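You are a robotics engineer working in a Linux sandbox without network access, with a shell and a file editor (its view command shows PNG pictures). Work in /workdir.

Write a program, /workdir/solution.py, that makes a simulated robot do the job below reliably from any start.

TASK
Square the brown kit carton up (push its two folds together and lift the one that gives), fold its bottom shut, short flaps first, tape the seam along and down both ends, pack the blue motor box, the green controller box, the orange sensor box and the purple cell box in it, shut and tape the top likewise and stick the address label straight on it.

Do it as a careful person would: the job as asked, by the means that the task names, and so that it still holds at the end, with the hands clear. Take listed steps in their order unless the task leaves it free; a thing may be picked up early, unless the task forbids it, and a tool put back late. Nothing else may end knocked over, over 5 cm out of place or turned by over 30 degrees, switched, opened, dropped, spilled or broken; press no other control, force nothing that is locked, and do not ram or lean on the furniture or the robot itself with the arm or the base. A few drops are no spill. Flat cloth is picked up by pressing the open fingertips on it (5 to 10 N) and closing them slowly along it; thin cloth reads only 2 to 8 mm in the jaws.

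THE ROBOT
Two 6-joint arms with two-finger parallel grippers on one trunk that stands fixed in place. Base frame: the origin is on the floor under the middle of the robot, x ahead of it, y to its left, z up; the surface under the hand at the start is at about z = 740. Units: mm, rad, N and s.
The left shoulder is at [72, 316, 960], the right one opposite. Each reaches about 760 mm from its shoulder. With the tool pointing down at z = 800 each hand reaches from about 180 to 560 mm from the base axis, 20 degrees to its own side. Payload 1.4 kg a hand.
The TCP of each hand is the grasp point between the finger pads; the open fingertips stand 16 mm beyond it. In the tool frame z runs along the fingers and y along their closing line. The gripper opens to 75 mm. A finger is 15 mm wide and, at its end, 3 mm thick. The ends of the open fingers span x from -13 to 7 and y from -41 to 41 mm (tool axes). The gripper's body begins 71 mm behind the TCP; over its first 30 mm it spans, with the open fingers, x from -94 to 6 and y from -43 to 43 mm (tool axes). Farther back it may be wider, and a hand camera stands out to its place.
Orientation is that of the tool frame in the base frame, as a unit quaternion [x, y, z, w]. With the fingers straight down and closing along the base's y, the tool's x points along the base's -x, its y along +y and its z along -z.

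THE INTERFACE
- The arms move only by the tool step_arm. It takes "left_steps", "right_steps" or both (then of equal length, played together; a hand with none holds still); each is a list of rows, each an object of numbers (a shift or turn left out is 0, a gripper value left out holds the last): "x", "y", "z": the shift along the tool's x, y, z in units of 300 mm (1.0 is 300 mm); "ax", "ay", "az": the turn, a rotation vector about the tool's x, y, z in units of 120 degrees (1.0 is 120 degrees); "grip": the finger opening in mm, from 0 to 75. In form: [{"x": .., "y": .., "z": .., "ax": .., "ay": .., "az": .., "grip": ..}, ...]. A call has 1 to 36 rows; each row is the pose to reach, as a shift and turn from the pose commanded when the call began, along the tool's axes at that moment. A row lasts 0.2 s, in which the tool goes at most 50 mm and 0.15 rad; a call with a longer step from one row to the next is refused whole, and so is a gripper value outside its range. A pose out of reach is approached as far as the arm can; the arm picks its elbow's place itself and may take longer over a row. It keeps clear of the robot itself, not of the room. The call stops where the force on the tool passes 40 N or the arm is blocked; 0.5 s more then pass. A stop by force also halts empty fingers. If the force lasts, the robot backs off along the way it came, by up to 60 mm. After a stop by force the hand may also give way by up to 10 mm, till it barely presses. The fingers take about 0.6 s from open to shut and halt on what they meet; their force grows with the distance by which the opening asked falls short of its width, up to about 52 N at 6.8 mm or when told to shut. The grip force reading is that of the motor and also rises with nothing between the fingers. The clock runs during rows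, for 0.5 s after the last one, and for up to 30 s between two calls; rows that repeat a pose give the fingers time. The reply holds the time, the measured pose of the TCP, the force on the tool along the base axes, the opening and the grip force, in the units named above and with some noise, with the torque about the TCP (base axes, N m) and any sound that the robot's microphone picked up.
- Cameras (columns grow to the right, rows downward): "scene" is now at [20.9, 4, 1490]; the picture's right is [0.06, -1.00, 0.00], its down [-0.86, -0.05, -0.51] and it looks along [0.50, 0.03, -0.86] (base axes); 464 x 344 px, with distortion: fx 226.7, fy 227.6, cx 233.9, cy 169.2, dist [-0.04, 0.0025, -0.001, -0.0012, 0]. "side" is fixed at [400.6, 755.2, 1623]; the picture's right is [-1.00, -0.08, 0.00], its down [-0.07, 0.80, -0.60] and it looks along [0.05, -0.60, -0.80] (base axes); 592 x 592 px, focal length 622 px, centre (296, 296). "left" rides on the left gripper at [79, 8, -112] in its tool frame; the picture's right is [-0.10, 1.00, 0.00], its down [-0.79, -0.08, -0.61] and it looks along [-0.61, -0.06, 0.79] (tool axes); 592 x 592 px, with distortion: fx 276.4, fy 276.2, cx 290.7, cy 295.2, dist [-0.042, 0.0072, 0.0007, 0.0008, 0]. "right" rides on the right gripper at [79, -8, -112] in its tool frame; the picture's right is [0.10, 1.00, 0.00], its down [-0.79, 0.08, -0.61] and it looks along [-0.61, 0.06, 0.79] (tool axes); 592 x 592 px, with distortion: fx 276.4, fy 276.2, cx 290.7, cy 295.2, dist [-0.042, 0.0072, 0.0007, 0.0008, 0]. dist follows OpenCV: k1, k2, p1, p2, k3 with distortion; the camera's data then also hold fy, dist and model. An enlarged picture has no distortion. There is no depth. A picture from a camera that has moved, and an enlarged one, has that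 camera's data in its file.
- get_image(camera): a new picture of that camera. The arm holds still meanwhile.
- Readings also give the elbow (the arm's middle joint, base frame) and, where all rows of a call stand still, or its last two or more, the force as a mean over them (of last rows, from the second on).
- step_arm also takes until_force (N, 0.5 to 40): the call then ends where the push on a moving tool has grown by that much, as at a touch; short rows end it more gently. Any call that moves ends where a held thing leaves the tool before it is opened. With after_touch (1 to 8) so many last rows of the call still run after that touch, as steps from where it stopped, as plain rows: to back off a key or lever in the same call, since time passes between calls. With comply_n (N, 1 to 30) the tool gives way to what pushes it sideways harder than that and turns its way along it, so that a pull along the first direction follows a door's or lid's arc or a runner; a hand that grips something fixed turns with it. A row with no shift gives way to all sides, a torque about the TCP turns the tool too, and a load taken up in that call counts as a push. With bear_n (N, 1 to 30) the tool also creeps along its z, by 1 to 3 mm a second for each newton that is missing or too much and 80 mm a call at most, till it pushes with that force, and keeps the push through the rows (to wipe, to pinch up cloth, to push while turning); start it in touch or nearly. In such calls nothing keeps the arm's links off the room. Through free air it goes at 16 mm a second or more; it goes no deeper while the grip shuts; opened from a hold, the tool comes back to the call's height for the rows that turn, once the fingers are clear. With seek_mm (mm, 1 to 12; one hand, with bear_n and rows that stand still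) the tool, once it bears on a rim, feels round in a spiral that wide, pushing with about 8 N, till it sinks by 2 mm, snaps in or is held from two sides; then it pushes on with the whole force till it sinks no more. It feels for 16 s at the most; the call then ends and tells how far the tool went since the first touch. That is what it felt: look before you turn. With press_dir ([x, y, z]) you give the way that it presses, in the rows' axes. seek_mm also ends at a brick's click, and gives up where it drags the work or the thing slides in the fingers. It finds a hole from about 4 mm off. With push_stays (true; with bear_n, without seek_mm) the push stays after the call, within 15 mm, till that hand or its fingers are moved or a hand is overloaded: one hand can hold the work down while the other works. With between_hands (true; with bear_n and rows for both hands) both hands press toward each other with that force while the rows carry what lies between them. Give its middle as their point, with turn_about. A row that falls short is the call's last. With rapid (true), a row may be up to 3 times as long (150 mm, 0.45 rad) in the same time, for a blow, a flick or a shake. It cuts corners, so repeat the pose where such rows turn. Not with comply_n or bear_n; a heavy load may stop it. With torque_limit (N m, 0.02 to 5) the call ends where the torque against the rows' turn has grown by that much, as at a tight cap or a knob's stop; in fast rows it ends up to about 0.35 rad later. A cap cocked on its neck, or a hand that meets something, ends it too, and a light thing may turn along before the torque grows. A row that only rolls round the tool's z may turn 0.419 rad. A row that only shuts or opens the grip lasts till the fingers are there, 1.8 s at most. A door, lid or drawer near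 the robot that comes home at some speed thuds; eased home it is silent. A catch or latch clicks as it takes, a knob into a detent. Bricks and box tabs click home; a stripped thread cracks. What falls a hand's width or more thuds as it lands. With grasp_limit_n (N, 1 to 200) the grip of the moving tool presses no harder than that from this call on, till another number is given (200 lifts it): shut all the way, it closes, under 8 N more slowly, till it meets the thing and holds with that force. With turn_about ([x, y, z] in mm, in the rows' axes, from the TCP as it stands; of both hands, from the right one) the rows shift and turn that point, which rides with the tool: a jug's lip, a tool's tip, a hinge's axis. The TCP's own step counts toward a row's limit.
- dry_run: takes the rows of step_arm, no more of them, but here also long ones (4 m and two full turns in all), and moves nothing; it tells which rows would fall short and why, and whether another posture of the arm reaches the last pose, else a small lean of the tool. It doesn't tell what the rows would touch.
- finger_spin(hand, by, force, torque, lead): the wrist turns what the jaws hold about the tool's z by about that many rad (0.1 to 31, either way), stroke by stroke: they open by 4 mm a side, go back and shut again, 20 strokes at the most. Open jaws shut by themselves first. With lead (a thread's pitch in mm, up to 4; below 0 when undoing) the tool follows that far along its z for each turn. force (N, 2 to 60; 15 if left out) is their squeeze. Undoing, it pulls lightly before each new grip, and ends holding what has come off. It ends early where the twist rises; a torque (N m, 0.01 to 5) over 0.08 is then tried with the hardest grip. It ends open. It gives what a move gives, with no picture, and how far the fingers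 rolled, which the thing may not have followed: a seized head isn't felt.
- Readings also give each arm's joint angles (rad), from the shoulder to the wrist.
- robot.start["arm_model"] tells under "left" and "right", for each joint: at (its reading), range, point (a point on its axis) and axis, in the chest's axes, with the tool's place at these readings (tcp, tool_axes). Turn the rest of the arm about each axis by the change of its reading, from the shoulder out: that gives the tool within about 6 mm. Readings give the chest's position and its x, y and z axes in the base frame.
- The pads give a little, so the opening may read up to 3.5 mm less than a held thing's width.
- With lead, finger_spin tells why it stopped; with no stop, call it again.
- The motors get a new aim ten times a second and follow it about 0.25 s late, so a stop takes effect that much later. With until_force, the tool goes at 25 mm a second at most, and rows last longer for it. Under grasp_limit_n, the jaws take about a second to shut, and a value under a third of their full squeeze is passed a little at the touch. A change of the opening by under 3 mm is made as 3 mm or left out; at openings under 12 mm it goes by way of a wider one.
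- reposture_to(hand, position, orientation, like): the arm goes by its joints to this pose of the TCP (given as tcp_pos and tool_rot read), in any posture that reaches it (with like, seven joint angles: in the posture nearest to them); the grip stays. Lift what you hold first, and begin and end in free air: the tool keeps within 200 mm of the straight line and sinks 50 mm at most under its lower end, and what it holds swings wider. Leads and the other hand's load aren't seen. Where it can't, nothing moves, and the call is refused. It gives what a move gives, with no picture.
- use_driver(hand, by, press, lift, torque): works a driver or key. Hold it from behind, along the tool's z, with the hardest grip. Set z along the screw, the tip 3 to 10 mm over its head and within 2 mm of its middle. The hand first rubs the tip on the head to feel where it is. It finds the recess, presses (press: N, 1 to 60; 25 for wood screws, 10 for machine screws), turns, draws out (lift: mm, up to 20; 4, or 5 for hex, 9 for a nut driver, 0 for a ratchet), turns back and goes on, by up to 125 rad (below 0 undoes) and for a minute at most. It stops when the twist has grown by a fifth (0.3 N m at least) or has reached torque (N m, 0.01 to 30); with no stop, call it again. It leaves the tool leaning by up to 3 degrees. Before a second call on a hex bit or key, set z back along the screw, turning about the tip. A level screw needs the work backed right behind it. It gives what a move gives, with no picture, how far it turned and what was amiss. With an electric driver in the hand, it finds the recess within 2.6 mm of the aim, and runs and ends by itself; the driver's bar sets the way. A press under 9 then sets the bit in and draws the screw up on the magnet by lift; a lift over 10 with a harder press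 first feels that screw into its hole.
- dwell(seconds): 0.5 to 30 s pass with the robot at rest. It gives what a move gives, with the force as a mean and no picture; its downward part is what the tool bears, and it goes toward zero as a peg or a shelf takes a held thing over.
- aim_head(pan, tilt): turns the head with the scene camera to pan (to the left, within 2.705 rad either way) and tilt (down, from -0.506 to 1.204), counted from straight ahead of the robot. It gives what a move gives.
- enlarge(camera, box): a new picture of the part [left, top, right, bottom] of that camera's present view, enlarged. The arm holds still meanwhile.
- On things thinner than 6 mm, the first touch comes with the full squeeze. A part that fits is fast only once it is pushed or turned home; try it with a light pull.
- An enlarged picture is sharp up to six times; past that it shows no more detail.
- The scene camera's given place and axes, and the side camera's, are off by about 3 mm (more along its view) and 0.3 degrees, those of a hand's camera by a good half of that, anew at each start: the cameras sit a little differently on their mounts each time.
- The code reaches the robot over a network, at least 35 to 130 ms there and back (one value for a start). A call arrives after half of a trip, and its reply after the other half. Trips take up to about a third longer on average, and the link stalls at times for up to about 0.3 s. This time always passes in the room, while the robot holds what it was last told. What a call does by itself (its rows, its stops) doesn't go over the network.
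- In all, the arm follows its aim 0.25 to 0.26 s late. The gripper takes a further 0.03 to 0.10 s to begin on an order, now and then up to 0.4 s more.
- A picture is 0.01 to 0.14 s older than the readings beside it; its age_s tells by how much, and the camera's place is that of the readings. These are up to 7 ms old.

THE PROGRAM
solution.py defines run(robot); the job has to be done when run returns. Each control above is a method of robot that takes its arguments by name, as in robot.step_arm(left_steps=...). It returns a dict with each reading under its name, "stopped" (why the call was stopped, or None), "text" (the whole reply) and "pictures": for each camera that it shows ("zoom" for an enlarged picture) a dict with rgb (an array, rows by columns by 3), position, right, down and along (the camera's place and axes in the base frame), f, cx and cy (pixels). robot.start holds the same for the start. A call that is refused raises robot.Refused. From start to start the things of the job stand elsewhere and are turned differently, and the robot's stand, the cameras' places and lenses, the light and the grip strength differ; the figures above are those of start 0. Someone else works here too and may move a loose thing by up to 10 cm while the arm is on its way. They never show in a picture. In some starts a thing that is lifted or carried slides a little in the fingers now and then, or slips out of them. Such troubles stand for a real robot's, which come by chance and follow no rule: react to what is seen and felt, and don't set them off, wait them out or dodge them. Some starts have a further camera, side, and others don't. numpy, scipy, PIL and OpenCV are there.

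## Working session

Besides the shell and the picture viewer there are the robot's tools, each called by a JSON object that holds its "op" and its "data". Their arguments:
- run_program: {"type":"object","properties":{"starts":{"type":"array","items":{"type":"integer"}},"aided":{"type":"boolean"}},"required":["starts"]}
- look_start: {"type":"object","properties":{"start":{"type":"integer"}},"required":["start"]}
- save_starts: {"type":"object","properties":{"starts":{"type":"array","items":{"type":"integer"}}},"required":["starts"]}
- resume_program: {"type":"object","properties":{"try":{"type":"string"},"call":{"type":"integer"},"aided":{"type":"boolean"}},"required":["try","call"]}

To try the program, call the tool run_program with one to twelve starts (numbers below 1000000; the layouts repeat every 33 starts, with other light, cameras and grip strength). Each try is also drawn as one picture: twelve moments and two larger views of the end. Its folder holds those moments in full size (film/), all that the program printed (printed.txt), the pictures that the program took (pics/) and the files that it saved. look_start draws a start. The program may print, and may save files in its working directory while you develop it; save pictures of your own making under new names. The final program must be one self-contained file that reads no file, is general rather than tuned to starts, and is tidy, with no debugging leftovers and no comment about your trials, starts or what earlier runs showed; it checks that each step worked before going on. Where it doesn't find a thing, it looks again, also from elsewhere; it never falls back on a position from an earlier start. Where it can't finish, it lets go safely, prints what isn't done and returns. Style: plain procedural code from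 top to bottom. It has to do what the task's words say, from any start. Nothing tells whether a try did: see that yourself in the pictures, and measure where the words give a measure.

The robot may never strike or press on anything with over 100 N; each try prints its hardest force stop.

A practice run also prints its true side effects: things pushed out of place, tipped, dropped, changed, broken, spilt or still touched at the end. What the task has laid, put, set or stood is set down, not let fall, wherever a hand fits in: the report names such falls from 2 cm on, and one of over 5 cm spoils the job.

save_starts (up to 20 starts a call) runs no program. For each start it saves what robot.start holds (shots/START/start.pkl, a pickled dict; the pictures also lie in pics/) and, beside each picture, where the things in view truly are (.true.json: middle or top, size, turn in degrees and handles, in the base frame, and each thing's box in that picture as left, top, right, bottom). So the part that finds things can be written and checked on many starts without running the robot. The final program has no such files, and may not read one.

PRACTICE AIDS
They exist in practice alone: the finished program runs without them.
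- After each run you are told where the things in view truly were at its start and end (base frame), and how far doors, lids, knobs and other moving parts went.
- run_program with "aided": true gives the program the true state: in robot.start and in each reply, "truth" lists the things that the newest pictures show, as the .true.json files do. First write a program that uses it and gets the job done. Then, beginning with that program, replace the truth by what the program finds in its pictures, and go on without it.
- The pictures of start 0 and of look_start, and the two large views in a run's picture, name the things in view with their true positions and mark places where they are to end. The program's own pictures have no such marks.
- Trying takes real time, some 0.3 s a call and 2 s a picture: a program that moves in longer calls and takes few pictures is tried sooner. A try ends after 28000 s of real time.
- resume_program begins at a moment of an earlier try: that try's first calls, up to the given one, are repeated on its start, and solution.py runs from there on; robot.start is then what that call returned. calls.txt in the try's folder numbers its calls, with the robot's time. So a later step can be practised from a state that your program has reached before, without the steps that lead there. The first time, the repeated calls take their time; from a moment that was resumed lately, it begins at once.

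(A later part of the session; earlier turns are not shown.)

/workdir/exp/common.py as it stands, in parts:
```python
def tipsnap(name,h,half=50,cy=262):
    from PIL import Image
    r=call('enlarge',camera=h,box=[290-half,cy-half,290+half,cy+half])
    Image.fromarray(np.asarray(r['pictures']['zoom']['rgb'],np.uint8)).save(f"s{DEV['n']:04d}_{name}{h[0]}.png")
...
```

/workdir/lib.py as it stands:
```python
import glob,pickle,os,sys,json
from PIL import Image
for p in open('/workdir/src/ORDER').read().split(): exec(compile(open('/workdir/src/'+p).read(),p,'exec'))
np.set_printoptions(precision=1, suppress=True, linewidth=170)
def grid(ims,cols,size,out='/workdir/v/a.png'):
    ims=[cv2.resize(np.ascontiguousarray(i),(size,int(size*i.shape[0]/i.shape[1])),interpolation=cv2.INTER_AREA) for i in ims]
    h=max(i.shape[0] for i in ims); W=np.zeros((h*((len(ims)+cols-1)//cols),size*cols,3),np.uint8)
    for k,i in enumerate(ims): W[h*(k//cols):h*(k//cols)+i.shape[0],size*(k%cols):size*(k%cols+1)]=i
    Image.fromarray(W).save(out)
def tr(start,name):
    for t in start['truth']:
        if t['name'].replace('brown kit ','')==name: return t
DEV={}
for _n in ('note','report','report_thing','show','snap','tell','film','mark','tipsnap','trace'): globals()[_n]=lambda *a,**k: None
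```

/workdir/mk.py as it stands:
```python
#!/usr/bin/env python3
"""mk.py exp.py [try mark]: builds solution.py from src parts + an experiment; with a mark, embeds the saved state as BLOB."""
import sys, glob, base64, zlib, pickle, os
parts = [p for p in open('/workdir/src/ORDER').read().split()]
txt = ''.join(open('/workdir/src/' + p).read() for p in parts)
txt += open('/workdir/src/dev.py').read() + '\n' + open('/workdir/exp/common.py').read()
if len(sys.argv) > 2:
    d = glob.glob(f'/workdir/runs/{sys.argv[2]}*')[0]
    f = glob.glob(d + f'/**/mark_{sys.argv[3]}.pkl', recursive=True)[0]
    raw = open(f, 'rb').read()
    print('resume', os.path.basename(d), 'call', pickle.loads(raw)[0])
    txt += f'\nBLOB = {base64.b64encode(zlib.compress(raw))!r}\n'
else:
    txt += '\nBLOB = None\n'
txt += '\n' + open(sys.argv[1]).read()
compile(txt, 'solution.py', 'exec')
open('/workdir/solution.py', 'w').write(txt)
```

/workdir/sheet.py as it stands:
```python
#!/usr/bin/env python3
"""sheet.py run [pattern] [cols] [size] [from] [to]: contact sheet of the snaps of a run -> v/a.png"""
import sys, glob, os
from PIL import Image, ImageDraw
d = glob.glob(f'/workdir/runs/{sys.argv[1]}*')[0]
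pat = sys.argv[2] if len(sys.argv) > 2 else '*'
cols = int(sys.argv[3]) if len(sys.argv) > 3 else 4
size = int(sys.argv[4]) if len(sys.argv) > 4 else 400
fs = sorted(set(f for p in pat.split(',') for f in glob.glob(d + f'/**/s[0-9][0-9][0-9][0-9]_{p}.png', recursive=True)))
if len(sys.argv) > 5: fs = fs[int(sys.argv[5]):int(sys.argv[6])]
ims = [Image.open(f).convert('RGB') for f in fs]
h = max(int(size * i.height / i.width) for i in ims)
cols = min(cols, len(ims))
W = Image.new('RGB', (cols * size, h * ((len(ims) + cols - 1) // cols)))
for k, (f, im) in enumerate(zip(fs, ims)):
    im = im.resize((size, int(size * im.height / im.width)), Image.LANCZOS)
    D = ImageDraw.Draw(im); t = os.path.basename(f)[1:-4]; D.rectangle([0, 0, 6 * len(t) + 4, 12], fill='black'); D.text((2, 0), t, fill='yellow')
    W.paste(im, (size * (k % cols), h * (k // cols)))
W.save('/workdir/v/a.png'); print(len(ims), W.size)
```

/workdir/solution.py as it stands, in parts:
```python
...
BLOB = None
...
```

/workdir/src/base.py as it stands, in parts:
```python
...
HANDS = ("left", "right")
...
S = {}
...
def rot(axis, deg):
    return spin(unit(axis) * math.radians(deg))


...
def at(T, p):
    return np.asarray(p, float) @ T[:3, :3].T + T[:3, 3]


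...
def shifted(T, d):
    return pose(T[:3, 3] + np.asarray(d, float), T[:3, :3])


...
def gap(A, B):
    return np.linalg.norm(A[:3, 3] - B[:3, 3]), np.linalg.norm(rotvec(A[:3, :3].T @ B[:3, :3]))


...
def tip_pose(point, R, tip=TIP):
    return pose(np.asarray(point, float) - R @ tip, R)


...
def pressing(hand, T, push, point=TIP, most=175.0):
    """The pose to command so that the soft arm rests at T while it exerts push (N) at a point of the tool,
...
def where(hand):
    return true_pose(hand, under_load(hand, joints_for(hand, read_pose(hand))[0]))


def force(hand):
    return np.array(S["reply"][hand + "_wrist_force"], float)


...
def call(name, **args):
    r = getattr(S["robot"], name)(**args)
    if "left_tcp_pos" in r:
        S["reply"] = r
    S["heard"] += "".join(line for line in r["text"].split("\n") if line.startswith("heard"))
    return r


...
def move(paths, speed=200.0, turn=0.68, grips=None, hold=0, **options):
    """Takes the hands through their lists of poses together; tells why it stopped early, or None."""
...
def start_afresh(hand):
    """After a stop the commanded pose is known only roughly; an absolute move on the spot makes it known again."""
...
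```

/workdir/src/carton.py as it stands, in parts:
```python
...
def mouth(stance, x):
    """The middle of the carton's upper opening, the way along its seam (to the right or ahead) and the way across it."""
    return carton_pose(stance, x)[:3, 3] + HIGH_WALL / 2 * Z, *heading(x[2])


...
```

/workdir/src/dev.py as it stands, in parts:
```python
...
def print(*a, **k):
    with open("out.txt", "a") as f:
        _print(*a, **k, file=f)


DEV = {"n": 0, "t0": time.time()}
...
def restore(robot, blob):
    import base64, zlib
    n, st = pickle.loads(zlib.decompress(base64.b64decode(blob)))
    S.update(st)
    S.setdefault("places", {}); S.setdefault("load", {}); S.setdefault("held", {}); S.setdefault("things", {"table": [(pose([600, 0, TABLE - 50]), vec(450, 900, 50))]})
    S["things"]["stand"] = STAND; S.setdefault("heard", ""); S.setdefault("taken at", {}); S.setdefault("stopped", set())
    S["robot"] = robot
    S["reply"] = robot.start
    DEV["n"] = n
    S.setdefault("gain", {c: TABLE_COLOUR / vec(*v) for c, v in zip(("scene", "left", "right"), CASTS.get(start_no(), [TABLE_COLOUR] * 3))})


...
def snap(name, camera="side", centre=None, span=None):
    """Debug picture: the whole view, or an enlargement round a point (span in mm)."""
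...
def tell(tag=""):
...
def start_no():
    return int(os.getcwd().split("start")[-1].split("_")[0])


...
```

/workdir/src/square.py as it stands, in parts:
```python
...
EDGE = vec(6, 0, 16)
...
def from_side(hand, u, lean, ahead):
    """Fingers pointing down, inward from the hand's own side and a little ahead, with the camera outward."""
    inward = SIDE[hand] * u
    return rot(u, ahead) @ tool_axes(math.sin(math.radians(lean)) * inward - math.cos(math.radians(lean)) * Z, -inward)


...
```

```bash
cd /workdir; python3 - <<'E'
t=open('mk.py').read()
a=t.index('if len(sys.argv) > 2:'); b=t.index("txt += '\\n' + open(sys.argv[1])")
t=t[:a]+'''blobs = {}
for run, name in zip(sys.argv[2::2], sys.argv[3::2]):
    d = glob.glob(f'/workdir/runs/{run}*')[0]
    raw = open(glob.glob(d + f'/**/mark_{name}.pkl', recursive=True)[0], 'rb').read()
    print('resume', os.path.basename(d), 'call', pickle.loads(raw)[0])
    blobs[int(d.split('start')[-1].split('_')[0])] = base64.b64encode(zlib.compress(raw))
txt += f'\\nBLOB = {blobs!r}\\n'
'''+t[b:]
open('mk.py','w').write(t)
t=open('src/dev.py').read()
t=t.replace("pickle.loads(zlib.decompress(base64.b64decode(blob)))","pickle.loads(zlib.decompress(base64.b64decode(blob[start_no()])))")
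open('src/dev.py','w').write(t)
E
cat m4.py; grep -E "both l|^tip|at \[" runs/094_start293/out.txt | cut -c1-220 | head -20
```

```text
from lib import *
import re
S['error']={h:np.zeros(12) for h in HANDS}
for d in sorted(glob.glob('runs/094_*'))+sorted(glob.glob('runs/093_*')):
    out=open(d+'/out.txt').read()
    if 'mark long-1' not in out: continue
    x=[float(v) for v in re.findall(r'SEEN bottom up \[\s*(\S+)\s+(\S+)\s+(\S+)',out[:out.index('mark long-1')])[-1]]; o,u,w=mouth('bottom up',vec(*x,90)); B=np.column_stack([u,w,Z])
    m=re.search(r'\[(\d+)\] \[-125.5  -58',out)
    if not m: continue
    n1=int(m[1]); R={}
    for l in open(d+'/rec.jsonl'):
        r=json.loads(l); R[r['n']]=r
    a,c,e=R[max(n for n in R if n<n1)],R[n1],R[n1+2] if n1+2 in R else R[n1]
    P=lambda r,k: (at(np.array(r['left'][k]),EDGE)-o)@B
    st=pickle.load(open(d+'/mark_long-1.pkl','rb'))[1]; S['error']=st['error']
    def F(r):
        A,T=np.array(r['left']['aim']),np.array(r['left']['T']); q=motor_joints('left',T)[0]; dq=motor_joints('left',A)[0]-q
        J=np.column_stack([give('left',q,e_,EDGE) for e_ in np.eye(3)]); W=np.sqrt(STIFF)
        return np.linalg.lstsq(J*W[:,None],dq*W,rcond=None)[0]@B
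    T=np.array(a['left']['T'])
    print(d[-3:],'P',P(a,'T'),'lean %.0f roll %.0f'%(math.degrees(math.acos(-T[2,2])),math.degrees(T[2,1])),'daim',(P(c,'aim')-P(a,'aim')).round(),'dP',(P(c,'T')-P(a,'T')).round(),'back',(P(e,'T')-P(c,'T')).round(),'F',F(a),F(c),F(e))
[169] both l tip [379.   -8.2 929.6] off [ 54.9 -51.5 109.3] roff [-17.9 -20.8  -6.9] F [-0.4 -1.4 19. ] w 0.0 m 0.70 
tip -42.96930931781037 -19.807569168697388 3.0937514875240595
[184] [-139.5  -58.     3.     0.     0. ] at [-144.4    1.2  -58.3] lean 3 roll -0 trim [0. 0. 0.] F [-6.6 -3.1 -2.3] L [40.7 20.8  2.5] apart 167 []
[188] [-125.5  -58.     3.     6.     0. ] at [-106.2    7.5  -71.2] lean -2 roll 2 trim [ 0.  -0.2 -0.1] F [-0.2  2.3 -5.5] L [21.3 11.3  4.4] apart 119 []
[189] [-125.5  -18.     3.     6.     0.8] at [-106.     4.9  -25.8] lean -1 roll 1 trim [ 0.  -0.2 -0.1] F [-4.1  0.5 -6.4] L [21.2 11.2  4.4] apart 111 []
[193] [-139.5  -58.     3.     0.     0. ] at [-144.9   -2.3  -57.4] lean 4 roll -0 trim [ 0.  -0.4  0.5] F [-5.  -3.3 -3.2] L [36.7 17.   2.5] apart 163 []
[194] [-125.5  -58.     3.     7.     0. ] at [-96.5  -0.6 -58.2] lean -1 roll 0 trim [0.  0.  0.6] F [-6.1 -1.6 -4.5] L [20.9 13.6  4.6] apart 106 []
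[195] [-125.5  -18.     3.     7.     0.8] at [-96.    1.  -23.4] lean -2 roll 1 trim [0.  0.  0.6] F [-4.3 -0.2 -5.5] L [20.5 13.1  4.4] apart 102 []
[199] [-139.5  -58.     3.     0.     0. ] at [-147.5   -1.6  -54.3] lean 4 roll -1 trim [0.  0.4 1.2] F [-0.4 -0.3 -4.8] L [35.7 19.1  3.2] apart 166 []
[200] [-125.5  -58.     3.     8.     0. ] at [-86.9   3.5 -56.5] lean -3 roll 1 trim [0.  0.3 0.9] F [-11.6  -3.1  -3.1] L [19.  11.9  4.3] apart 95 []
[201] [-125.5  -18.     3.     8.     0.8] at [-86.6   3.2 -22.6] lean -4 roll 1 trim [0.  0.3 0.9] F [-9.7 -2.5 -4. ] L [19.  11.9  4.3] apart 91 []
[205] [-155.5  -20.     3.     0.     0. ] at [-162.3   -3.4  -14.2] lean 5 roll -1 trim [0.  0.1 1.2] F [ 2.6  0.3 -6.3] L [28.2 13.8  2.7] apart 172 []
```

```bash
cd /workdir; cat > exp/fric.py <<'E'
def run(robot):
    restore(robot,BLOB)
    o,u,w=mouth(*S['carton']); B=np.column_stack([u,w,Z])
    P=lambda:(at(where('left'),EDGE)-o)@B
    for k,(lean,roll,g,az) in enumerate([(70,0,0,25),(70,-5,0,25),(70,-12,0,25),(70,5,0,25),(70,12,0,25),(70,0,8,25),(70,0,0,25),(62,0,0,25),(54,0,0,25),(46,0,0,25),(54,-8,0,25),(54,8,0,25),(78,0,0,25),(70,0,0,25)]):
        T=tip_pose(o-45*u-14*w+2*Z,rot(Z,az)@from_side('left',-w,lean,0)@rot(Z,roll),EDGE)
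        out=[]
        for j,f in enumerate((3,-3,3)):
            st=move({'left':pressing('left',T,f*u-18*Z,EDGE,115)},speed=80,hold=2,grips={'left':g})
            out.append(P())
            if st: print('STOP',st); start_afresh('left')
        W=where('left')
        print(f"[{DEV['n']}]",lean,roll,g,'amp %.1f %.1f'%((out[0]-out[1])[0],(out[2]-out[1])[0]),out[2],'lean %.0f roll %.0f'%(math.degrees(math.acos(-W[2,2])),math.degrees(W[2,1])),'F',force('left'))
        if k in (0,8): tipsnap('tip','left',60); snap('s','side',o,250); tell()
    snap('s','side',o,350); tell()
E
./mk.py exp/fric.py 094_start293 long-1 094_start287 long-1
```

```text
resume 094_start293 call 170
resume 094_start287 call 146
```

{"op": "resume_program", "data": {"try": "094_start293", "call": 170, "aided": true}}

```text
start 293: the program ran to its end; ended at 315 s after 49 calls; force stops 0; side effects: kit carton front bottom is still touched; kit carton back bottom is still touched; picture: runs/095_start293/film.png
truly, at the start (base frame, mm): brown kit carton middle [476.0, 46.0, 742.0], turned -80.0 degrees; blue motor box middle [387.0, 388.0, 762.0], turned 89.0 degrees; brown kit carton inside top [432.0, 38.0, 818.0], turned -80.0 degrees; green controller box middle [397.0, 487.0, 759.0], turned 82.0 degrees; orange sensor box middle [494.0, 380.0, 760.0], turned 80.0 degrees; purple cell box middle [504.0, 479.0, 759.0], turned 91.0 degrees; address label middle [540.0, -463.0, 815.0], turned -76.0 degrees; brown kit carton front bottom flap middle [388.0, 30.0, 742.0], turned to 0.0 degrees (shut 90.0, open 0.0); brown kit carton left bottom flap middle [386.0, 65.0, 748.0], turned to 0.0 degrees (shut 90.0, open 0.0); brown kit carton back bottom flap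 middle [415.0, -118.0, 751.0], turned to 0.0 degrees (shut 90.0, open 0.0); order board middle [448.0, 433.0, 744.0], turned 86.0 degrees; brown kit carton left wall middle [469.0, 80.0, 748.0], turned to 2.0 degrees (shut 90.0, open 0.0); brown kit carton back wall middle [503.0, -102.0, 751.0], turned to 178.0 degrees (shut 90.0, open 0.0); brown kit carton left top flap middle [553.0, 96.0, 748.0], turned to 0.0 degrees (shut 90.0, open 0.0); brown kit carton front top flap middle [563.0, 62.0, 742.0], turned to 0.0 degrees (shut 90.0, open 0.0); brown kit carton back top flap middle [590.0, -86.0, 751.0], turned to 0.0 degrees (shut 90.0, open 0.0)
truly, at the end (base frame, mm): brown kit carton middle [403.0, -40.0, 866.0], turned -22.0 degrees; blue motor box middle [387.0, 388.0, 762.0], turned 89.0 degrees; brown kit carton inside top [431.0, 32.0, 910.0], turned -22.0 degrees; green controller box middle [397.0, 487.0, 759.0], turned 82.0 degrees; orange sensor box middle [494.0, 380.0, 760.0], turned 80.0 degrees; purple cell box middle [504.0, 479.0, 759.0], turned 91.0 degrees; address label middle [540.0, -463.0, 815.0], turned -76.0 degrees; brown kit carton front bottom flap middle [417.0, -3.0, 916.0], turned to 90.4 degrees (shut 90.0, open 0.0); brown kit carton left bottom flap middle [365.0, 57.0, 909.0], turned to 93.9 degrees (shut 90.0, open 0.0); brown kit carton back bottom flap middle [452.0, 67.0, 924.0], turned to 76.5 degrees (shut 90.0, open 0.0); brown kit carton left wall middle [330.0, 72.0, 865.0], turned to 87.4 degrees (shut 90.0, open 0.0); brown kit carton right bottom flap middle [503.0, 5.0, 909.0], turned to 94.5 degrees (shut 90.0, open 0.0); brown kit carton back wall middle [465.0, 101.0, 864.0], turned to 92.6 degrees (shut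 90.0, open 0.0); brown kit carton front top flap middle [402.0, -40.0, 778.0], turned to 1.1 degrees (shut 90.0, open 0.0); brown kit carton right wall middle [538.0, -11.0, 865.0], turned to 87.4 degrees (shut 90.0, open 0.0); brown kit carton left top flap middle [330.0, 71.0, 780.0], turned to 0.3 degrees (shut 90.0, open 0.0)
truly, parts that move: brown kit carton front bottom flap turns from 90 (shut) to 0 (open) degrees: 0 at the start, 0 to 90.4 on the way, 90.4 at the end; brown kit carton left bottom flap turns from 90 (shut) to 0 (open) degrees: 0 at the start, 0 to 155.1 on the way, 93.9 at the end; brown kit carton back bottom flap turns from 90 (shut) to 0 (open) degrees: 0 at the start, 0 to 90.4 on the way, 76.5 at the end; brown kit carton left wall turns from 90 (shut) to 0 (open) degrees: 2 at the start, 2 to 135 on the way, 87.4 at the end; brown kit carton back wall turns from 90 (shut) to 0 (open) degrees: 178 at the start, 45 to 178 on the way, 92.6 at the end; brown kit carton left top flap turns from 90 (shut) to 0 (open) degrees: 0 at the start, 0 to 0.3 on the way, 0.3 at the end; brown kit carton front top flap turns from 90 (shut) to 0 (open) degrees: 0 at the start, -5.6 to 1.3 on the way, 1.1 at the end; brown kit carton back top flap turns from 90 (shut) to 0 (open) degrees: 0 at the start, 0 to 4.8 on the way, 4.8 at the end
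```

```bash
cd /workdir; cat runs/095_start293/out.txt | cut -c1-200; ./sheet.py 095_start293 's*' 3 480
```

```text
[173] 70 0 0 amp 23.7 23.4 [-28.1  -9.3   5.5] lean 70 roll 5 F [-0.5 -0.5 15.8]
[175]  carton ([394.0, -73.0, 866.0], -22.0, 90) bbf=87.4 bw=92.6 fbf=90.4 lbf=94.0 lw=87.4 rbf=94.6 rw=87.4
[178] 70 -5 0 amp 24.6 20.5 [-29.   -9.5   5.7] lean 70 roll 0 F [-0.4 -0.7 15.5]
[181] 70 -12 0 amp 11.4 1.6 [-35.  -11.7   5.6] lean 71 roll -8 F [-1.5 -0.6 16.6]
[184] 70 5 0 amp 18.7 14.3 [-34.  -11.8   5.9] lean 70 roll 8 F [-1.8 -0.4 16.1]
STOP stopped in row 4 (left hand): the arm was blocked (hand on something outside); the commanded pose is now the measured one
[188] 70 12 0 amp -3.6 -5.1 [-35.3  -9.1   6.2] lean 70 roll 14 F [-4.3  1.2 18.4]
[191] 70 0 8 amp 10.5 6.0 [-35.5 -12.8   5.7] lean 71 roll 3 F [-2.4 -1.6 16.6]
[194] 70 0 0 amp 11.4 6.9 [-36.8 -13.1   5.9] lean 71 roll 3 F [-2.5 -1.4 15.7]
[197] 62 0 0 amp 14.0 6.5 [-37.3 -14.2   5.9] lean 63 roll 2 F [-1.3 -1.7 15.8]
[200] 54 0 0 amp 13.3 6.4 [-36.3 -15.9   5.8] lean 55 roll 2 F [-1.7  0.  16.5]
[202]  carton ([392.0, -60.0, 866.0], -23.0, 90) bbf=73.4 bw=92.3 fbf=90.4 lbf=93.9 lw=87.7 rbf=94.5 rw=87.7
[205] 46 0 0 amp 18.8 9.1 [-33.8 -18.6   5.6] lean 48 roll 3 F [-2.5 -1.1 15.4]
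[208] 54 -8 0 amp 11.6 4.6 [-36.4 -22.1   5.6] lean 56 roll -4 F [-3.3 -1.6 15.7]
STOP stopped in row 5 (left hand): the arm was blocked (hand on something outside); the commanded pose is now the measured one
[212] 54 8 0 amp -2.9 1.0 [-30.  -13.4   6. ] lean 54 roll 12 F [-2.1 -2.5 15.8]
[215] 78 0 0 amp 2.0 1.7 [-25.9  -6.5   5.6] lean 78 roll 6 F [ 0.7 -2.  15.1]
[218] 70 0 0 amp 16.1 7.5 [-34.4 -10.9   5.6] lean 71 roll 3 F [-2.7  0.  17.8]
[219]  carton ([403.0, -40.0, 866.0], -22.0, 91) bbf=76.5 bw=92.6 fbf=90.4 ftf=1.1 lbf=93.9 lw=87.4 rbf=94.5 rw=87.4
3 (1440, 480)
```

View /workdir/v/a.png

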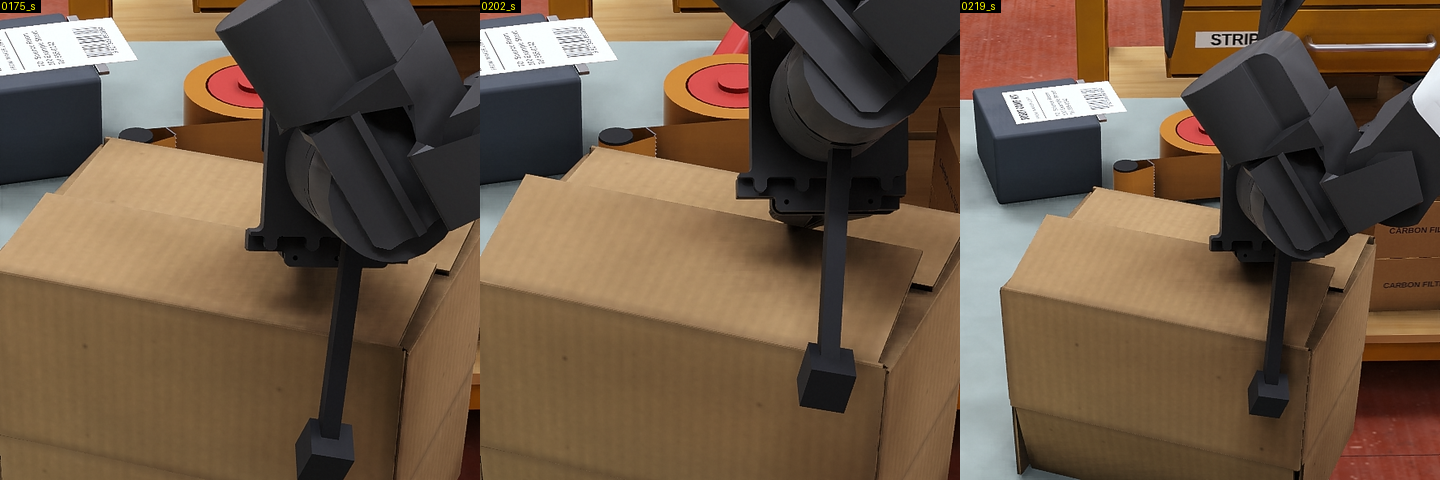

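```bash
cd /workdir; for s in 294 288 277 283 287; do echo == $s; awk '/mark short-1/,/mark step3/' runs/094_start$s/out.txt | grep -E "^\[[0-9]+\] (90 |mid|down|off)|SEEN bottom|^tip" | cut -c1-200 | head -7; done; python3 - <<'E'
import json
for s,a,b in((293,183,191),(294,None,None)):
    if a is None: continue
    for l in open(f'/workdir/runs/094_start{s}/rec.jsonl'):
        r=json.loads(l)
        if a<=r['n']<=b: print(r['n'],r['t'],r['right']['w'],r['stop'] and r['stop'][:50])
E
```

```text
== 294
[121] SEEN bottom up [429.   -3.3 -22.3  87.1] share 0.85 
[134] 90 8.1 {'l': ([7.0, 3.0], -0.2), 'r': ([8.0, -2.0], 1.1)} carton ([390.0, -72.0, 866.0], -22.0, 90) bbf=90.4 bw=92.6 fbf=90.4 ftf=1.5 lbf=94.6 lw=87.4 rbf=93.1 rw=87.4
tip -48.23820641058958 -19.867468762463368 1.0076723589234007
[158] mid carton ([379.0, -64.0, 866.0], -21.0, 90) bbf=90.1 bw=92.6 fbf=90.5 lbf=96.4 lw=87.4 rbf=93.1 rw=87.4
[166] down carton ([380.0, -64.0, 866.0], -21.0, 90) bbf=90.4 btf=1.1 bw=92.6 fbf=90.5 lbf=96.1 lw=87.4 rbf=93.1 rw=87.4
[169] off carton ([380.0, -64.0, 866.0], -21.0, 90) bbf=90.4 btf=1.1 bw=92.6 fbf=90.4 lbf=95.8 lw=87.4 rbf=93.1 rw=87.4
[182] SEEN bottom up [416.1   3.5 -20.7  87. ] share 0.86 
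== 288
[158] SEEN bottom up [426.5  -1.8 -21.7  86.9] share 0.81 
[168] 90 8.2 {'l': ([8.0, -2.0], -0.2), 'r': ([9.0, -2.0], 0.7)} carton ([398.0, -71.0, 866.0], -21.0, 90) bbf=90.4 bw=92.6 fbf=90.4 ftf=1.6 lbf=93.7 lw=87.4 rbf=93.4 rw=87.4
tip -56.55371934903293 -22.23453211518741 0.0650111085927847
[195] mid carton ([389.0, -61.0, 866.0], -19.0, 90) bbf=85.1 bw=92.6 fbf=90.5 lbf=96.7 ltf=1.1 lw=87.4 rbf=93.2
[206] down carton ([389.0, -62.0, 866.0], -19.0, 90) bbf=90.4 bw=92.6 fbf=90.2 lbf=93.7 ltf=1.1 lw=87.4
[210] off carton ([389.0, -62.0, 866.0], -19.0, 90) bbf=90.4 bw=92.6 fbf=90.2 lbf=93.7 ltf=1.1 lw=87.4
[222] SEEN bottom up [414.7   7.8 -18.9  85.8] share 0.88 
== 277
[137] SEEN bottom up [439.2  -4.4 -22.   90.6] share 0.79 
[147] 90 7.8 {'l': ([8.0, -1.0], -0.2), 'r': ([7.0, -2.0], 2.0)} carton ([400.0, -68.0, 866.0], -21.0, 90) bbf=90.4 btf=1.9 bw=92.6 fbf=90.4 lbf=95.3 lw=87.4 rbf=93.8 rw=87.4
tip -47.65274257923544 -23.916569446174925 6.3329754701446745
[176] mid carton ([400.0, -68.0, 866.0], -21.0, 90) bbf=89.9 bw=92.6 fbf=90.5 lbf=97.2 lw=87.4 rbf=93.8 rw=87.4
[185] down carton ([400.0, -69.0, 866.0], -21.0, 90) bbf=89.9 btf=1.4 bw=92.6 fbf=90.5 lbf=97.1 lw=87.5
[188] off carton ([400.0, -69.0, 866.0], -21.0, 90) bbf=90.0 btf=1.3 bw=92.6 fbf=90.5 lbf=96.7 lw=87.4 rbf=93.8 rw=87.4
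[201] SEEN bottom up [436.7  -5.7 -20.7  89.3] share 0.91 
== 283
[134] SEEN bottom up [427.   -2.3 -22.1  86.5] share 0.91 
[144] 90 8.7 {'l': ([7.0, -4.0], 0.2), 'r': ([7.0, -1.0], 2.5)} carton ([402.0, -74.0, 866.0], -21.0, 90) bbf=90.4 btf=1.4 bw=92.6 fbf=90.5 lbf=96.1 lw=87.4 rbf=93.2 rw=87.4
tip -60.755115580563356 -25.667844282746124 -0.1888298248177307
[172] mid carton ([401.0, -75.0, 866.0], -21.0, 90) bbf=89.7 bw=92.6 fbf=90.6 lbf=98.5 ltf=1.2 lw=87.4 rbf=93.1
[181] down carton ([401.0, -76.0, 866.0], -21.0, 90) bbf=89.9 bw=92.6 fbf=90.5 lbf=97.8 lw=87.4 rbf=93.1 rw=87.4
[184] off carton ([401.0, -76.0, 866.0], -21.0, 90) bbf=90.0 bw=92.6 fbf=90.5 lbf=97.4 lw=87.4 rbf=93.1 rw=87.4
[197] SEEN bottom up [427.9  -2.9 -20.9  86. ] share 0.91 
== 287
[133] SEEN bottom up [429.5  -6.6 -21.6  88.2] share 0.86 
[143] 90 7.9 {'l': ([8.0, -4.0], 0.1), 'r': ([6.0, -1.0], 2.2)} carton ([395.0, -77.0, 866.0], -21.0, 90) bbf=90.4 btf=1.5 bw=92.6 fbf=90.5 lbf=97.5 lw=87.4 rbf=94.0 rw=87.4
tip -50.997993209659676 -24.097227461557324 3.060024548049796
[184] SEEN bottom up [398.5  24.7 -25.5  87.4] share 0.81 
tip -20.09631798934866 35.23538022650565 34.36128191757382
[198] SEEN bottom up [398.5  22.6 -25.6  86.6] share 0.77 
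[207] SEEN bottom up [397.7  23.1 -25.8  85.8] share 0.79 
184 266.2 22.0 None
185 268.7 22.0 stopped in row 7 (left hand): the arm was blocked 
188 273.2 22.0 None
189 274.6 22.0 None
190 276.7 22.0 stopped in row 5 (left hand): the arm was blocked 
```

```bash
cd /workdir; cat > exp/fric.py <<'E'
def run(robot):
    restore(robot,BLOB)
    o,u,w=mouth(*S['carton']); B=np.column_stack([u,w,Z])
    P=lambda:(at(where('left'),EDGE)-o)@B
    for k,(lean,roll,dep,F) in enumerate([(70,0,20,18),(70,0,20,12),(70,0,30,18),(70,0,40,18),(70,-10,40,18),(70,-10,20,18),(70,0,20,18)]):
        T=tip_pose(o-45*u-dep*w+2*Z,rot(Z,25)@from_side('left',-w,lean,0)@rot(Z,roll),EDGE)
        out=[]
        move({'left':[pressing('left',shifted(T,5*Z),-5*Z,EDGE,115)]*2+[pressing('left',T,-F*Z,EDGE,115)]},speed=120)
        for j,f in enumerate((3,-3,3,0)):
            st=move({'left':pressing('left',T,f*u-F*Z,EDGE,115)},speed=80,hold=2)
            out.append(P())
            if st: print('STOP',st); start_afresh('left')
            if j in (1,2): call('get_image',camera='side'); tell('     %s'%out[-1])
        W=where('left')
        print(f"[{DEV['n']}]",lean,roll,dep,F,'amp %.1f %.1f'%((out[0]-out[1])[0],(out[2]-out[1])[0]),out[2],'lean %.0f roll %.0f'%(math.degrees(math.acos(-W[2,2])),math.degrees(W[2,1])),'F',force('left'))
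        if k in (0,2,3): tipsnap('tip','left',70); snap('s','scene',o-45*u,150)
E
./mk.py exp/fric.py 094_start293 long-1 094_start287 long-1
```

```text
resume 094_start293 call 170
resume 094_start287 call 146
```

{"op": "resume_program", "data": {"try": "094_start293", "call": 170, "aided": true}}

```text
start 293: the program ran to its end; ended at 307 s after 56 calls; force stops 0; side effects: kit carton front bottom is still touched; kit carton back bottom is still touched; picture: runs/096_start293/film.png
truly, at the start (base frame, mm): brown kit carton middle [476.0, 46.0, 742.0], turned -80.0 degrees; blue motor box middle [387.0, 388.0, 762.0], turned 89.0 degrees; brown kit carton inside top [432.0, 38.0, 818.0], turned -80.0 degrees; green controller box middle [397.0, 487.0, 759.0], turned 82.0 degrees; orange sensor box middle [494.0, 380.0, 760.0], turned 80.0 degrees; purple cell box middle [504.0, 479.0, 759.0], turned 91.0 degrees; address label middle [540.0, -463.0, 815.0], turned -76.0 degrees; brown kit carton front bottom flap middle [388.0, 30.0, 742.0], turned to 0.0 degrees (shut 90.0, open 0.0); brown kit carton left bottom flap middle [386.0, 65.0, 748.0], turned to 0.0 degrees (shut 90.0, open 0.0); brown kit carton back bottom flap middle [415.0, -118.0, 751.0], turned to 0.0 degrees (shut 90.0, open 0.0); order board middle [448.0, 433.0, 744.0], turned 86.0 degrees; brown kit carton left wall middle [469.0, 80.0, 748.0], turned to 2.0 degrees (shut 90.0, open 0.0); brown kit carton back wall middle [503.0, -102.0, 751.0], turned to 178.0 degrees (shut 90.0, open 0.0); brown kit carton left top flap middle [553.0, 96.0, 748.0], turned to 0.0 degrees (shut 90.0, open 0.0); brown kit carton front top flap middle [563.0, 62.0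, 742.0], turned to 0.0 degrees (shut 90.0, open 0.0); brown kit carton back top flap middle [590.0, -86.0, 751.0], turned to 0.0 degrees (shut 90.0, open 0.0)
truly, at the end (base frame, mm): brown kit carton middle [399.0, -59.0, 866.0], turned -22.0 degrees; blue motor box middle [387.0, 388.0, 762.0], turned 89.0 degrees; brown kit carton inside top [428.0, 12.0, 911.0], turned -22.0 degrees; green controller box middle [397.0, 487.0, 759.0], turned 82.0 degrees; orange sensor box middle [494.0, 380.0, 760.0], turned 80.0 degrees; purple cell box middle [504.0, 479.0, 759.0], turned 91.0 degrees; address label middle [540.0, -463.0, 815.0], turned -76.0 degrees; brown kit carton front bottom flap middle [413.0, -23.0, 917.0], turned to 90.4 degrees (shut 90.0, open 0.0); brown kit carton left bottom flap middle [362.0, 38.0, 911.0], turned to 93.9 degrees (shut 90.0, open 0.0); brown kit carton back bottom flap middle [449.0, 46.0, 924.0], turned to 79.9 degrees (shut 90.0, open 0.0); brown kit carton left wall middle [328.0, 54.0, 866.0], turned to 87.4 degrees (shut 90.0, open 0.0); brown kit carton right bottom flap middle [500.0, -16.0, 910.0], turned to 94.6 degrees (shut 90.0, open 0.0); brown kit carton back wall middle [463.0, 81.0, 866.0], turned to 92.6 degrees (shut 90.0, open 0.0); brown kit carton front top flap middle [398.0, -60.0, 778.0], turned to -1.2 degrees (shut 90.0, open 0.0); brown kit carton left top flap middle [328.0, 53.0, 781.0], turned to 0.3 degrees (shut 90.0, open 0.0); brown kit carton right wall middle [534.0, -31.0, 866.0], turned to 87.4 degrees (shut 90.0, open 0.0)
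truly, parts that move: brown kit carton front bottom flap turns from 90 (shut) to 0 (open) degrees: 0 at the start, 0 to 90.4 on the way, 90.4 at the end; brown kit carton left bottom flap turns from 90 (shut) to 0 (open) degrees: 0 at the start, 0 to 94 on the way, 93.9 at the end; brown kit carton back bottom flap turns from 90 (shut) to 0 (open) degrees: 0 at the start, 0 to 86 on the way, 79.9 at the end; brown kit carton left wall turns from 90 (shut) to 0 (open) degrees: 2 at the start, 2 to 87.5 on the way, 87.4 at the end; brown kit carton back wall turns from 90 (shut) to 0 (open) degrees: 178 at the start, 92.5 to 178 on the way, 92.6 at the end; brown kit carton left top flap turns from 90 (shut) to 0 (open) degrees: 0 at the start, 0 to 0.3 on the way, 0.3 at the end; brown kit carton front top flap turns from 90 (shut) to 0 (open) degrees: 0 at the start, -2.3 to 0.8 on the way, -1.2 at the end; brown kit carton back top flap turns from 90 (shut) to 0 (open) degrees: 0 at the start, 0 to 0 on the way, 0 at the end
```

```bash
cd /workdir; cat runs/096_start293/out.txt | cut -c1-170; ./sheet.py 096_start293 's*' 3 480
```

```text
[174]      [-45.8 -24.2   4.3] carton ([394.0, -73.0, 866.0], -22.0, 90) bbf=84.1 bw=92.6 fbf=90.4 lbf=94.0 lw=87.4 rbf=94.6 rw=87.4
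[176]      [-30.3 -16.8   6. ] carton ([395.0, -72.0, 866.0], -22.0, 90) bbf=84.8 bw=92.6 fbf=90.4 lbf=94.0 lw=87.4 rbf=94.6 rw=87.4
[177] 70 0 20 18 amp 19.8 15.4 [-30.3 -16.8   6. ] lean 70 roll 3 F [ 0.8 -1.2 16.4]
[184]      [-46.8 -25.1   4.9] carton ([395.0, -72.0, 866.0], -22.0, 90) bbf=83.6 bw=92.6 fbf=90.4 lbf=94.0 lw=87.4 rbf=94.6 rw=87.4
[186]      [-41.1 -21.5   5.4] carton ([395.0, -71.0, 866.0], -22.0, 90) bbf=83.6 bw=92.6 fbf=90.4 lbf=94.0 lw=87.4 rbf=94.6 rw=87.4
[187] 70 0 20 12 amp 15.2 5.8 [-41.1 -21.5   5.4] lean 70 roll 2 F [ 0.2 -1.5 12.1]
[191]      [-44.2 -31.2   4.5] carton ([395.0, -72.0, 866.0], -22.0, 90) bbf=81.9 bw=92.6 fbf=90.4 lbf=94.0 lw=87.4 rbf=94.6 rw=87.4
[193]      [-35.8 -27.3   6.3] carton ([395.0, -72.0, 866.0], -22.0, 90) bbf=82.1 bw=92.6 fbf=90.4 lbf=94.0 lw=87.4 rbf=94.6 rw=87.4
[194] 70 0 30 18 amp 9.0 8.4 [-35.8 -27.3   6.3] lean 71 roll 3 F [ 0.2 -1.1 16.6]
[200]      [-43.7 -42.4   5.7] carton ([395.0, -72.0, 866.0], -22.0, 90) bbf=78.8 bw=92.6 fbf=90.4 lbf=94.0 lw=87.4 rbf=94.6 rw=87.4
[202]      [-36.8 -38.6   6.2] carton ([395.0, -71.0, 866.0], -22.0, 90) bbf=78.8 bw=92.6 fbf=90.4 lbf=94.0 lw=87.4 rbf=94.6 rw=87.4
[203] 70 0 40 18 amp 9.1 6.8 [-36.8 -38.6   6.2] lean 71 roll 3 F [-0.2 -2.  16.9]
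[209]      [-43.5 -41.6   4.1] carton ([395.0, -72.0, 866.0], -22.0, 90) bbf=80.1 bw=92.6 fbf=90.4 lbf=93.9 lw=87.4 rbf=94.6 rw=87.4
[211]      [-41.8 -41.9   6.4] carton ([395.0, -72.0, 866.0], -22.0, 90) bbf=80.1 bw=92.6 fbf=90.4 lbf=93.9 lw=87.4 rbf=94.6 rw=87.4
[212] 70 -10 40 18 amp 1.9 1.7 [-41.8 -41.9   6.4] lean 71 roll -8 F [-0.6 -2.  17.3]
[216]      [-45.4 -24.4   4.4] carton ([399.0, -59.0, 866.0], -22.0, 90) bbf=80.9 bw=92.5 fbf=90.4 ftf=-2.1 lbf=93.9 lw=87.5 rbf=94.6 rw=87.5
[218]      [-44.8 -25.2   5.9] carton ([399.0, -59.0, 866.0], -22.0, 90) bbf=80.9 bw=92.5 fbf=90.4 ftf=-2.1 lbf=93.9 lw=87.5 rbf=94.6 rw=87.5
[219] 70 -10 20 18 amp 0.6 0.6 [-44.8 -25.2   5.9] lean 71 roll -8 F [-0.8 -1.9 19. ]
[223]      [-44.8 -23.7   4.1] carton ([399.0, -59.0, 866.0], -22.0, 90) bbf=79.6 bw=92.6 fbf=90.4 ftf=-1.2 lbf=93.9 lw=87.4 rbf=94.6 rw=87.4
[225]      [-35.9 -21.    6. ] carton ([399.0, -59.0, 866.0], -22.0, 90) bbf=79.8 bw=92.6 fbf=90.4 ftf=-1.2 lbf=93.9 lw=87.4 rbf=94.6 rw=87.4
[226] 70 0 20 18 amp 8.6 8.9 [-35.9 -21.    6. ] lean 71 roll 3 F [ 1.  -1.8 16. ]
3 (1440, 360)
```

View /workdir/v/a.png

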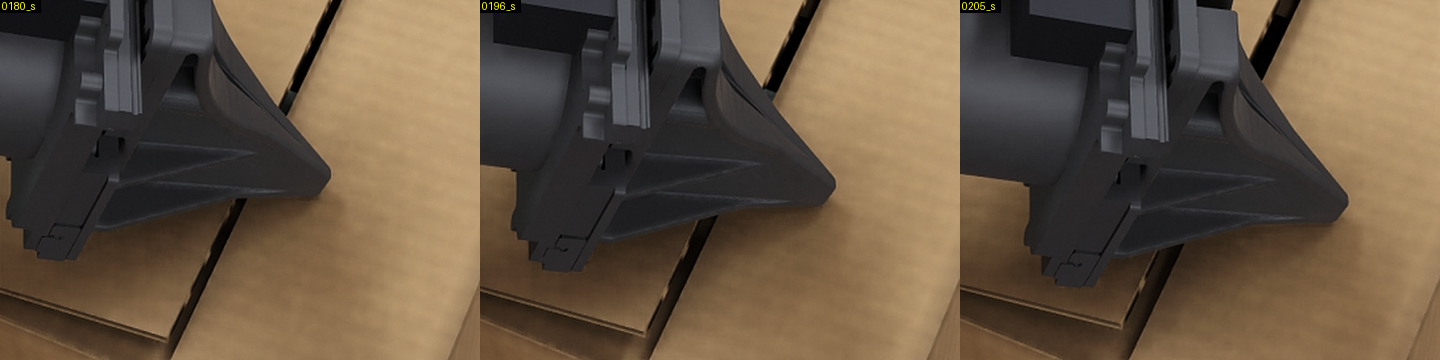

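```bash
cd /workdir; cat > p3.py <<'E'
from lib import *
rows=[]
for d in sorted(glob.glob('runs/09[3456]_*')):
    for l in open(d+'/rec.jsonl'):
        r=json.loads(l)
        for h in HANDS:
            a,b=gap(np.array(r[h]['aim']),np.array(r[h]['T']))
            if a>60 and not r['stop']: rows.append((a,math.degrees(b),np.linalg.norm(r[h]['F']),h=='left'))
R=np.array(rows)
for lo in range(60,190,10):
    m=(R[:,0]>=lo)&(R[:,0]<lo+10)
    if m.any(): print(lo,m.sum(),'ang max %.1f'%R[m,1].max(),'F min %.1f med %.1f'%(R[m,2].min(),np.median(R[m,2])))
E
python3 p3.py; grep -h "arm was blocked" runs/09[456]_*/log.txt | sed 's/|.*left_wrist_force/ F/' | cut -c1-200; grep -h "\[-30.  " runs/094_*/out.txt | grep -o "apart [0-9-]*" | awk '{printf "%s ",$2}'
```

```text
60 322 ang max 20.9 F min 0.6 med 7.0
70 125 ang max 17.7 F min 1.5 med 9.3
80 76 ang max 20.7 F min 9.7 med 13.7
90 65 ang max 23.0 F min 10.7 med 14.6
100 129 ang max 26.5 F min 12.5 med 17.8
110 417 ang max 28.4 F min 14.2 med 19.0
120 524 ang max 31.2 F min 15.5 med 19.2
130 47 ang max 30.6 F min 16.2 med 20.1
140 3 ang max 27.2 F min 27.3 med 29.5
150 2 ang max 27.7 F min 27.2 med 27.4
#407 step_arm {'right_steps': 6, 'left_steps': 6} real 2890.7 stopped=stopped in row 6 (left hand): the arm was blocked (hand on something outside); the commanded pose is now the measured one  F: [1.9
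#185 step_arm {'right_steps': 7, 'left_steps': 7} real 1185.8 stopped=stopped in row 7 (left hand): the arm was blocked (hand on something outside); the commanded pose is now the measured one  F: [-0.
#190 step_arm {'right_steps': 5, 'left_steps': 5} real 1236.2 stopped=stopped in row 5 (left hand): the arm was blocked (hand on something outside); the commanded pose is now the measured one  F: [-1.
#196 step_arm {'right_steps': 5, 'left_steps': 5} real 1293.2 stopped=stopped in row 5 (left hand): the arm was blocked (hand on something outside); the commanded pose is now the measured one  F: [-0.
#202 step_arm {'right_steps': 5, 'left_steps': 5} real 1354.2 stopped=stopped in row 5 (left hand): the arm was blocked (hand on something outside); the commanded pose is now the measured one  F: [0.3
#373 step_arm {'right_steps': 10, 'left_steps': 10} real 2519.1 stopped=stopped in row 10 (left hand): the arm was blocked (hand on something outside); the commanded pose is now the measured one  F: [
#186 step_arm {'left_steps': 4} real 1381.5 stopped=stopped in row 4 (left hand): the arm was blocked (hand on something outside); the commanded pose is now the measured one  F: [-1.4, -1.6, 2.4] | le
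#210 step_arm {'left_steps': 5} real 1566.0 stopped=stopped in row 5 (left hand): the arm was blocked (hand on something outside); the commanded pose is now the measured one  F: [-0.2, -0.5, 3.0] | le
58 53 47 13 61 53 19 47 24 58 54 21 66 60 24 65 61 55 19 71 67 51 14 66 62 57 20 61 55 19 51 46 22 61 54 38 9 66 59 55 17 59 23 56 24 57 25 39 26 52 24 54 28 66 56 19 
```

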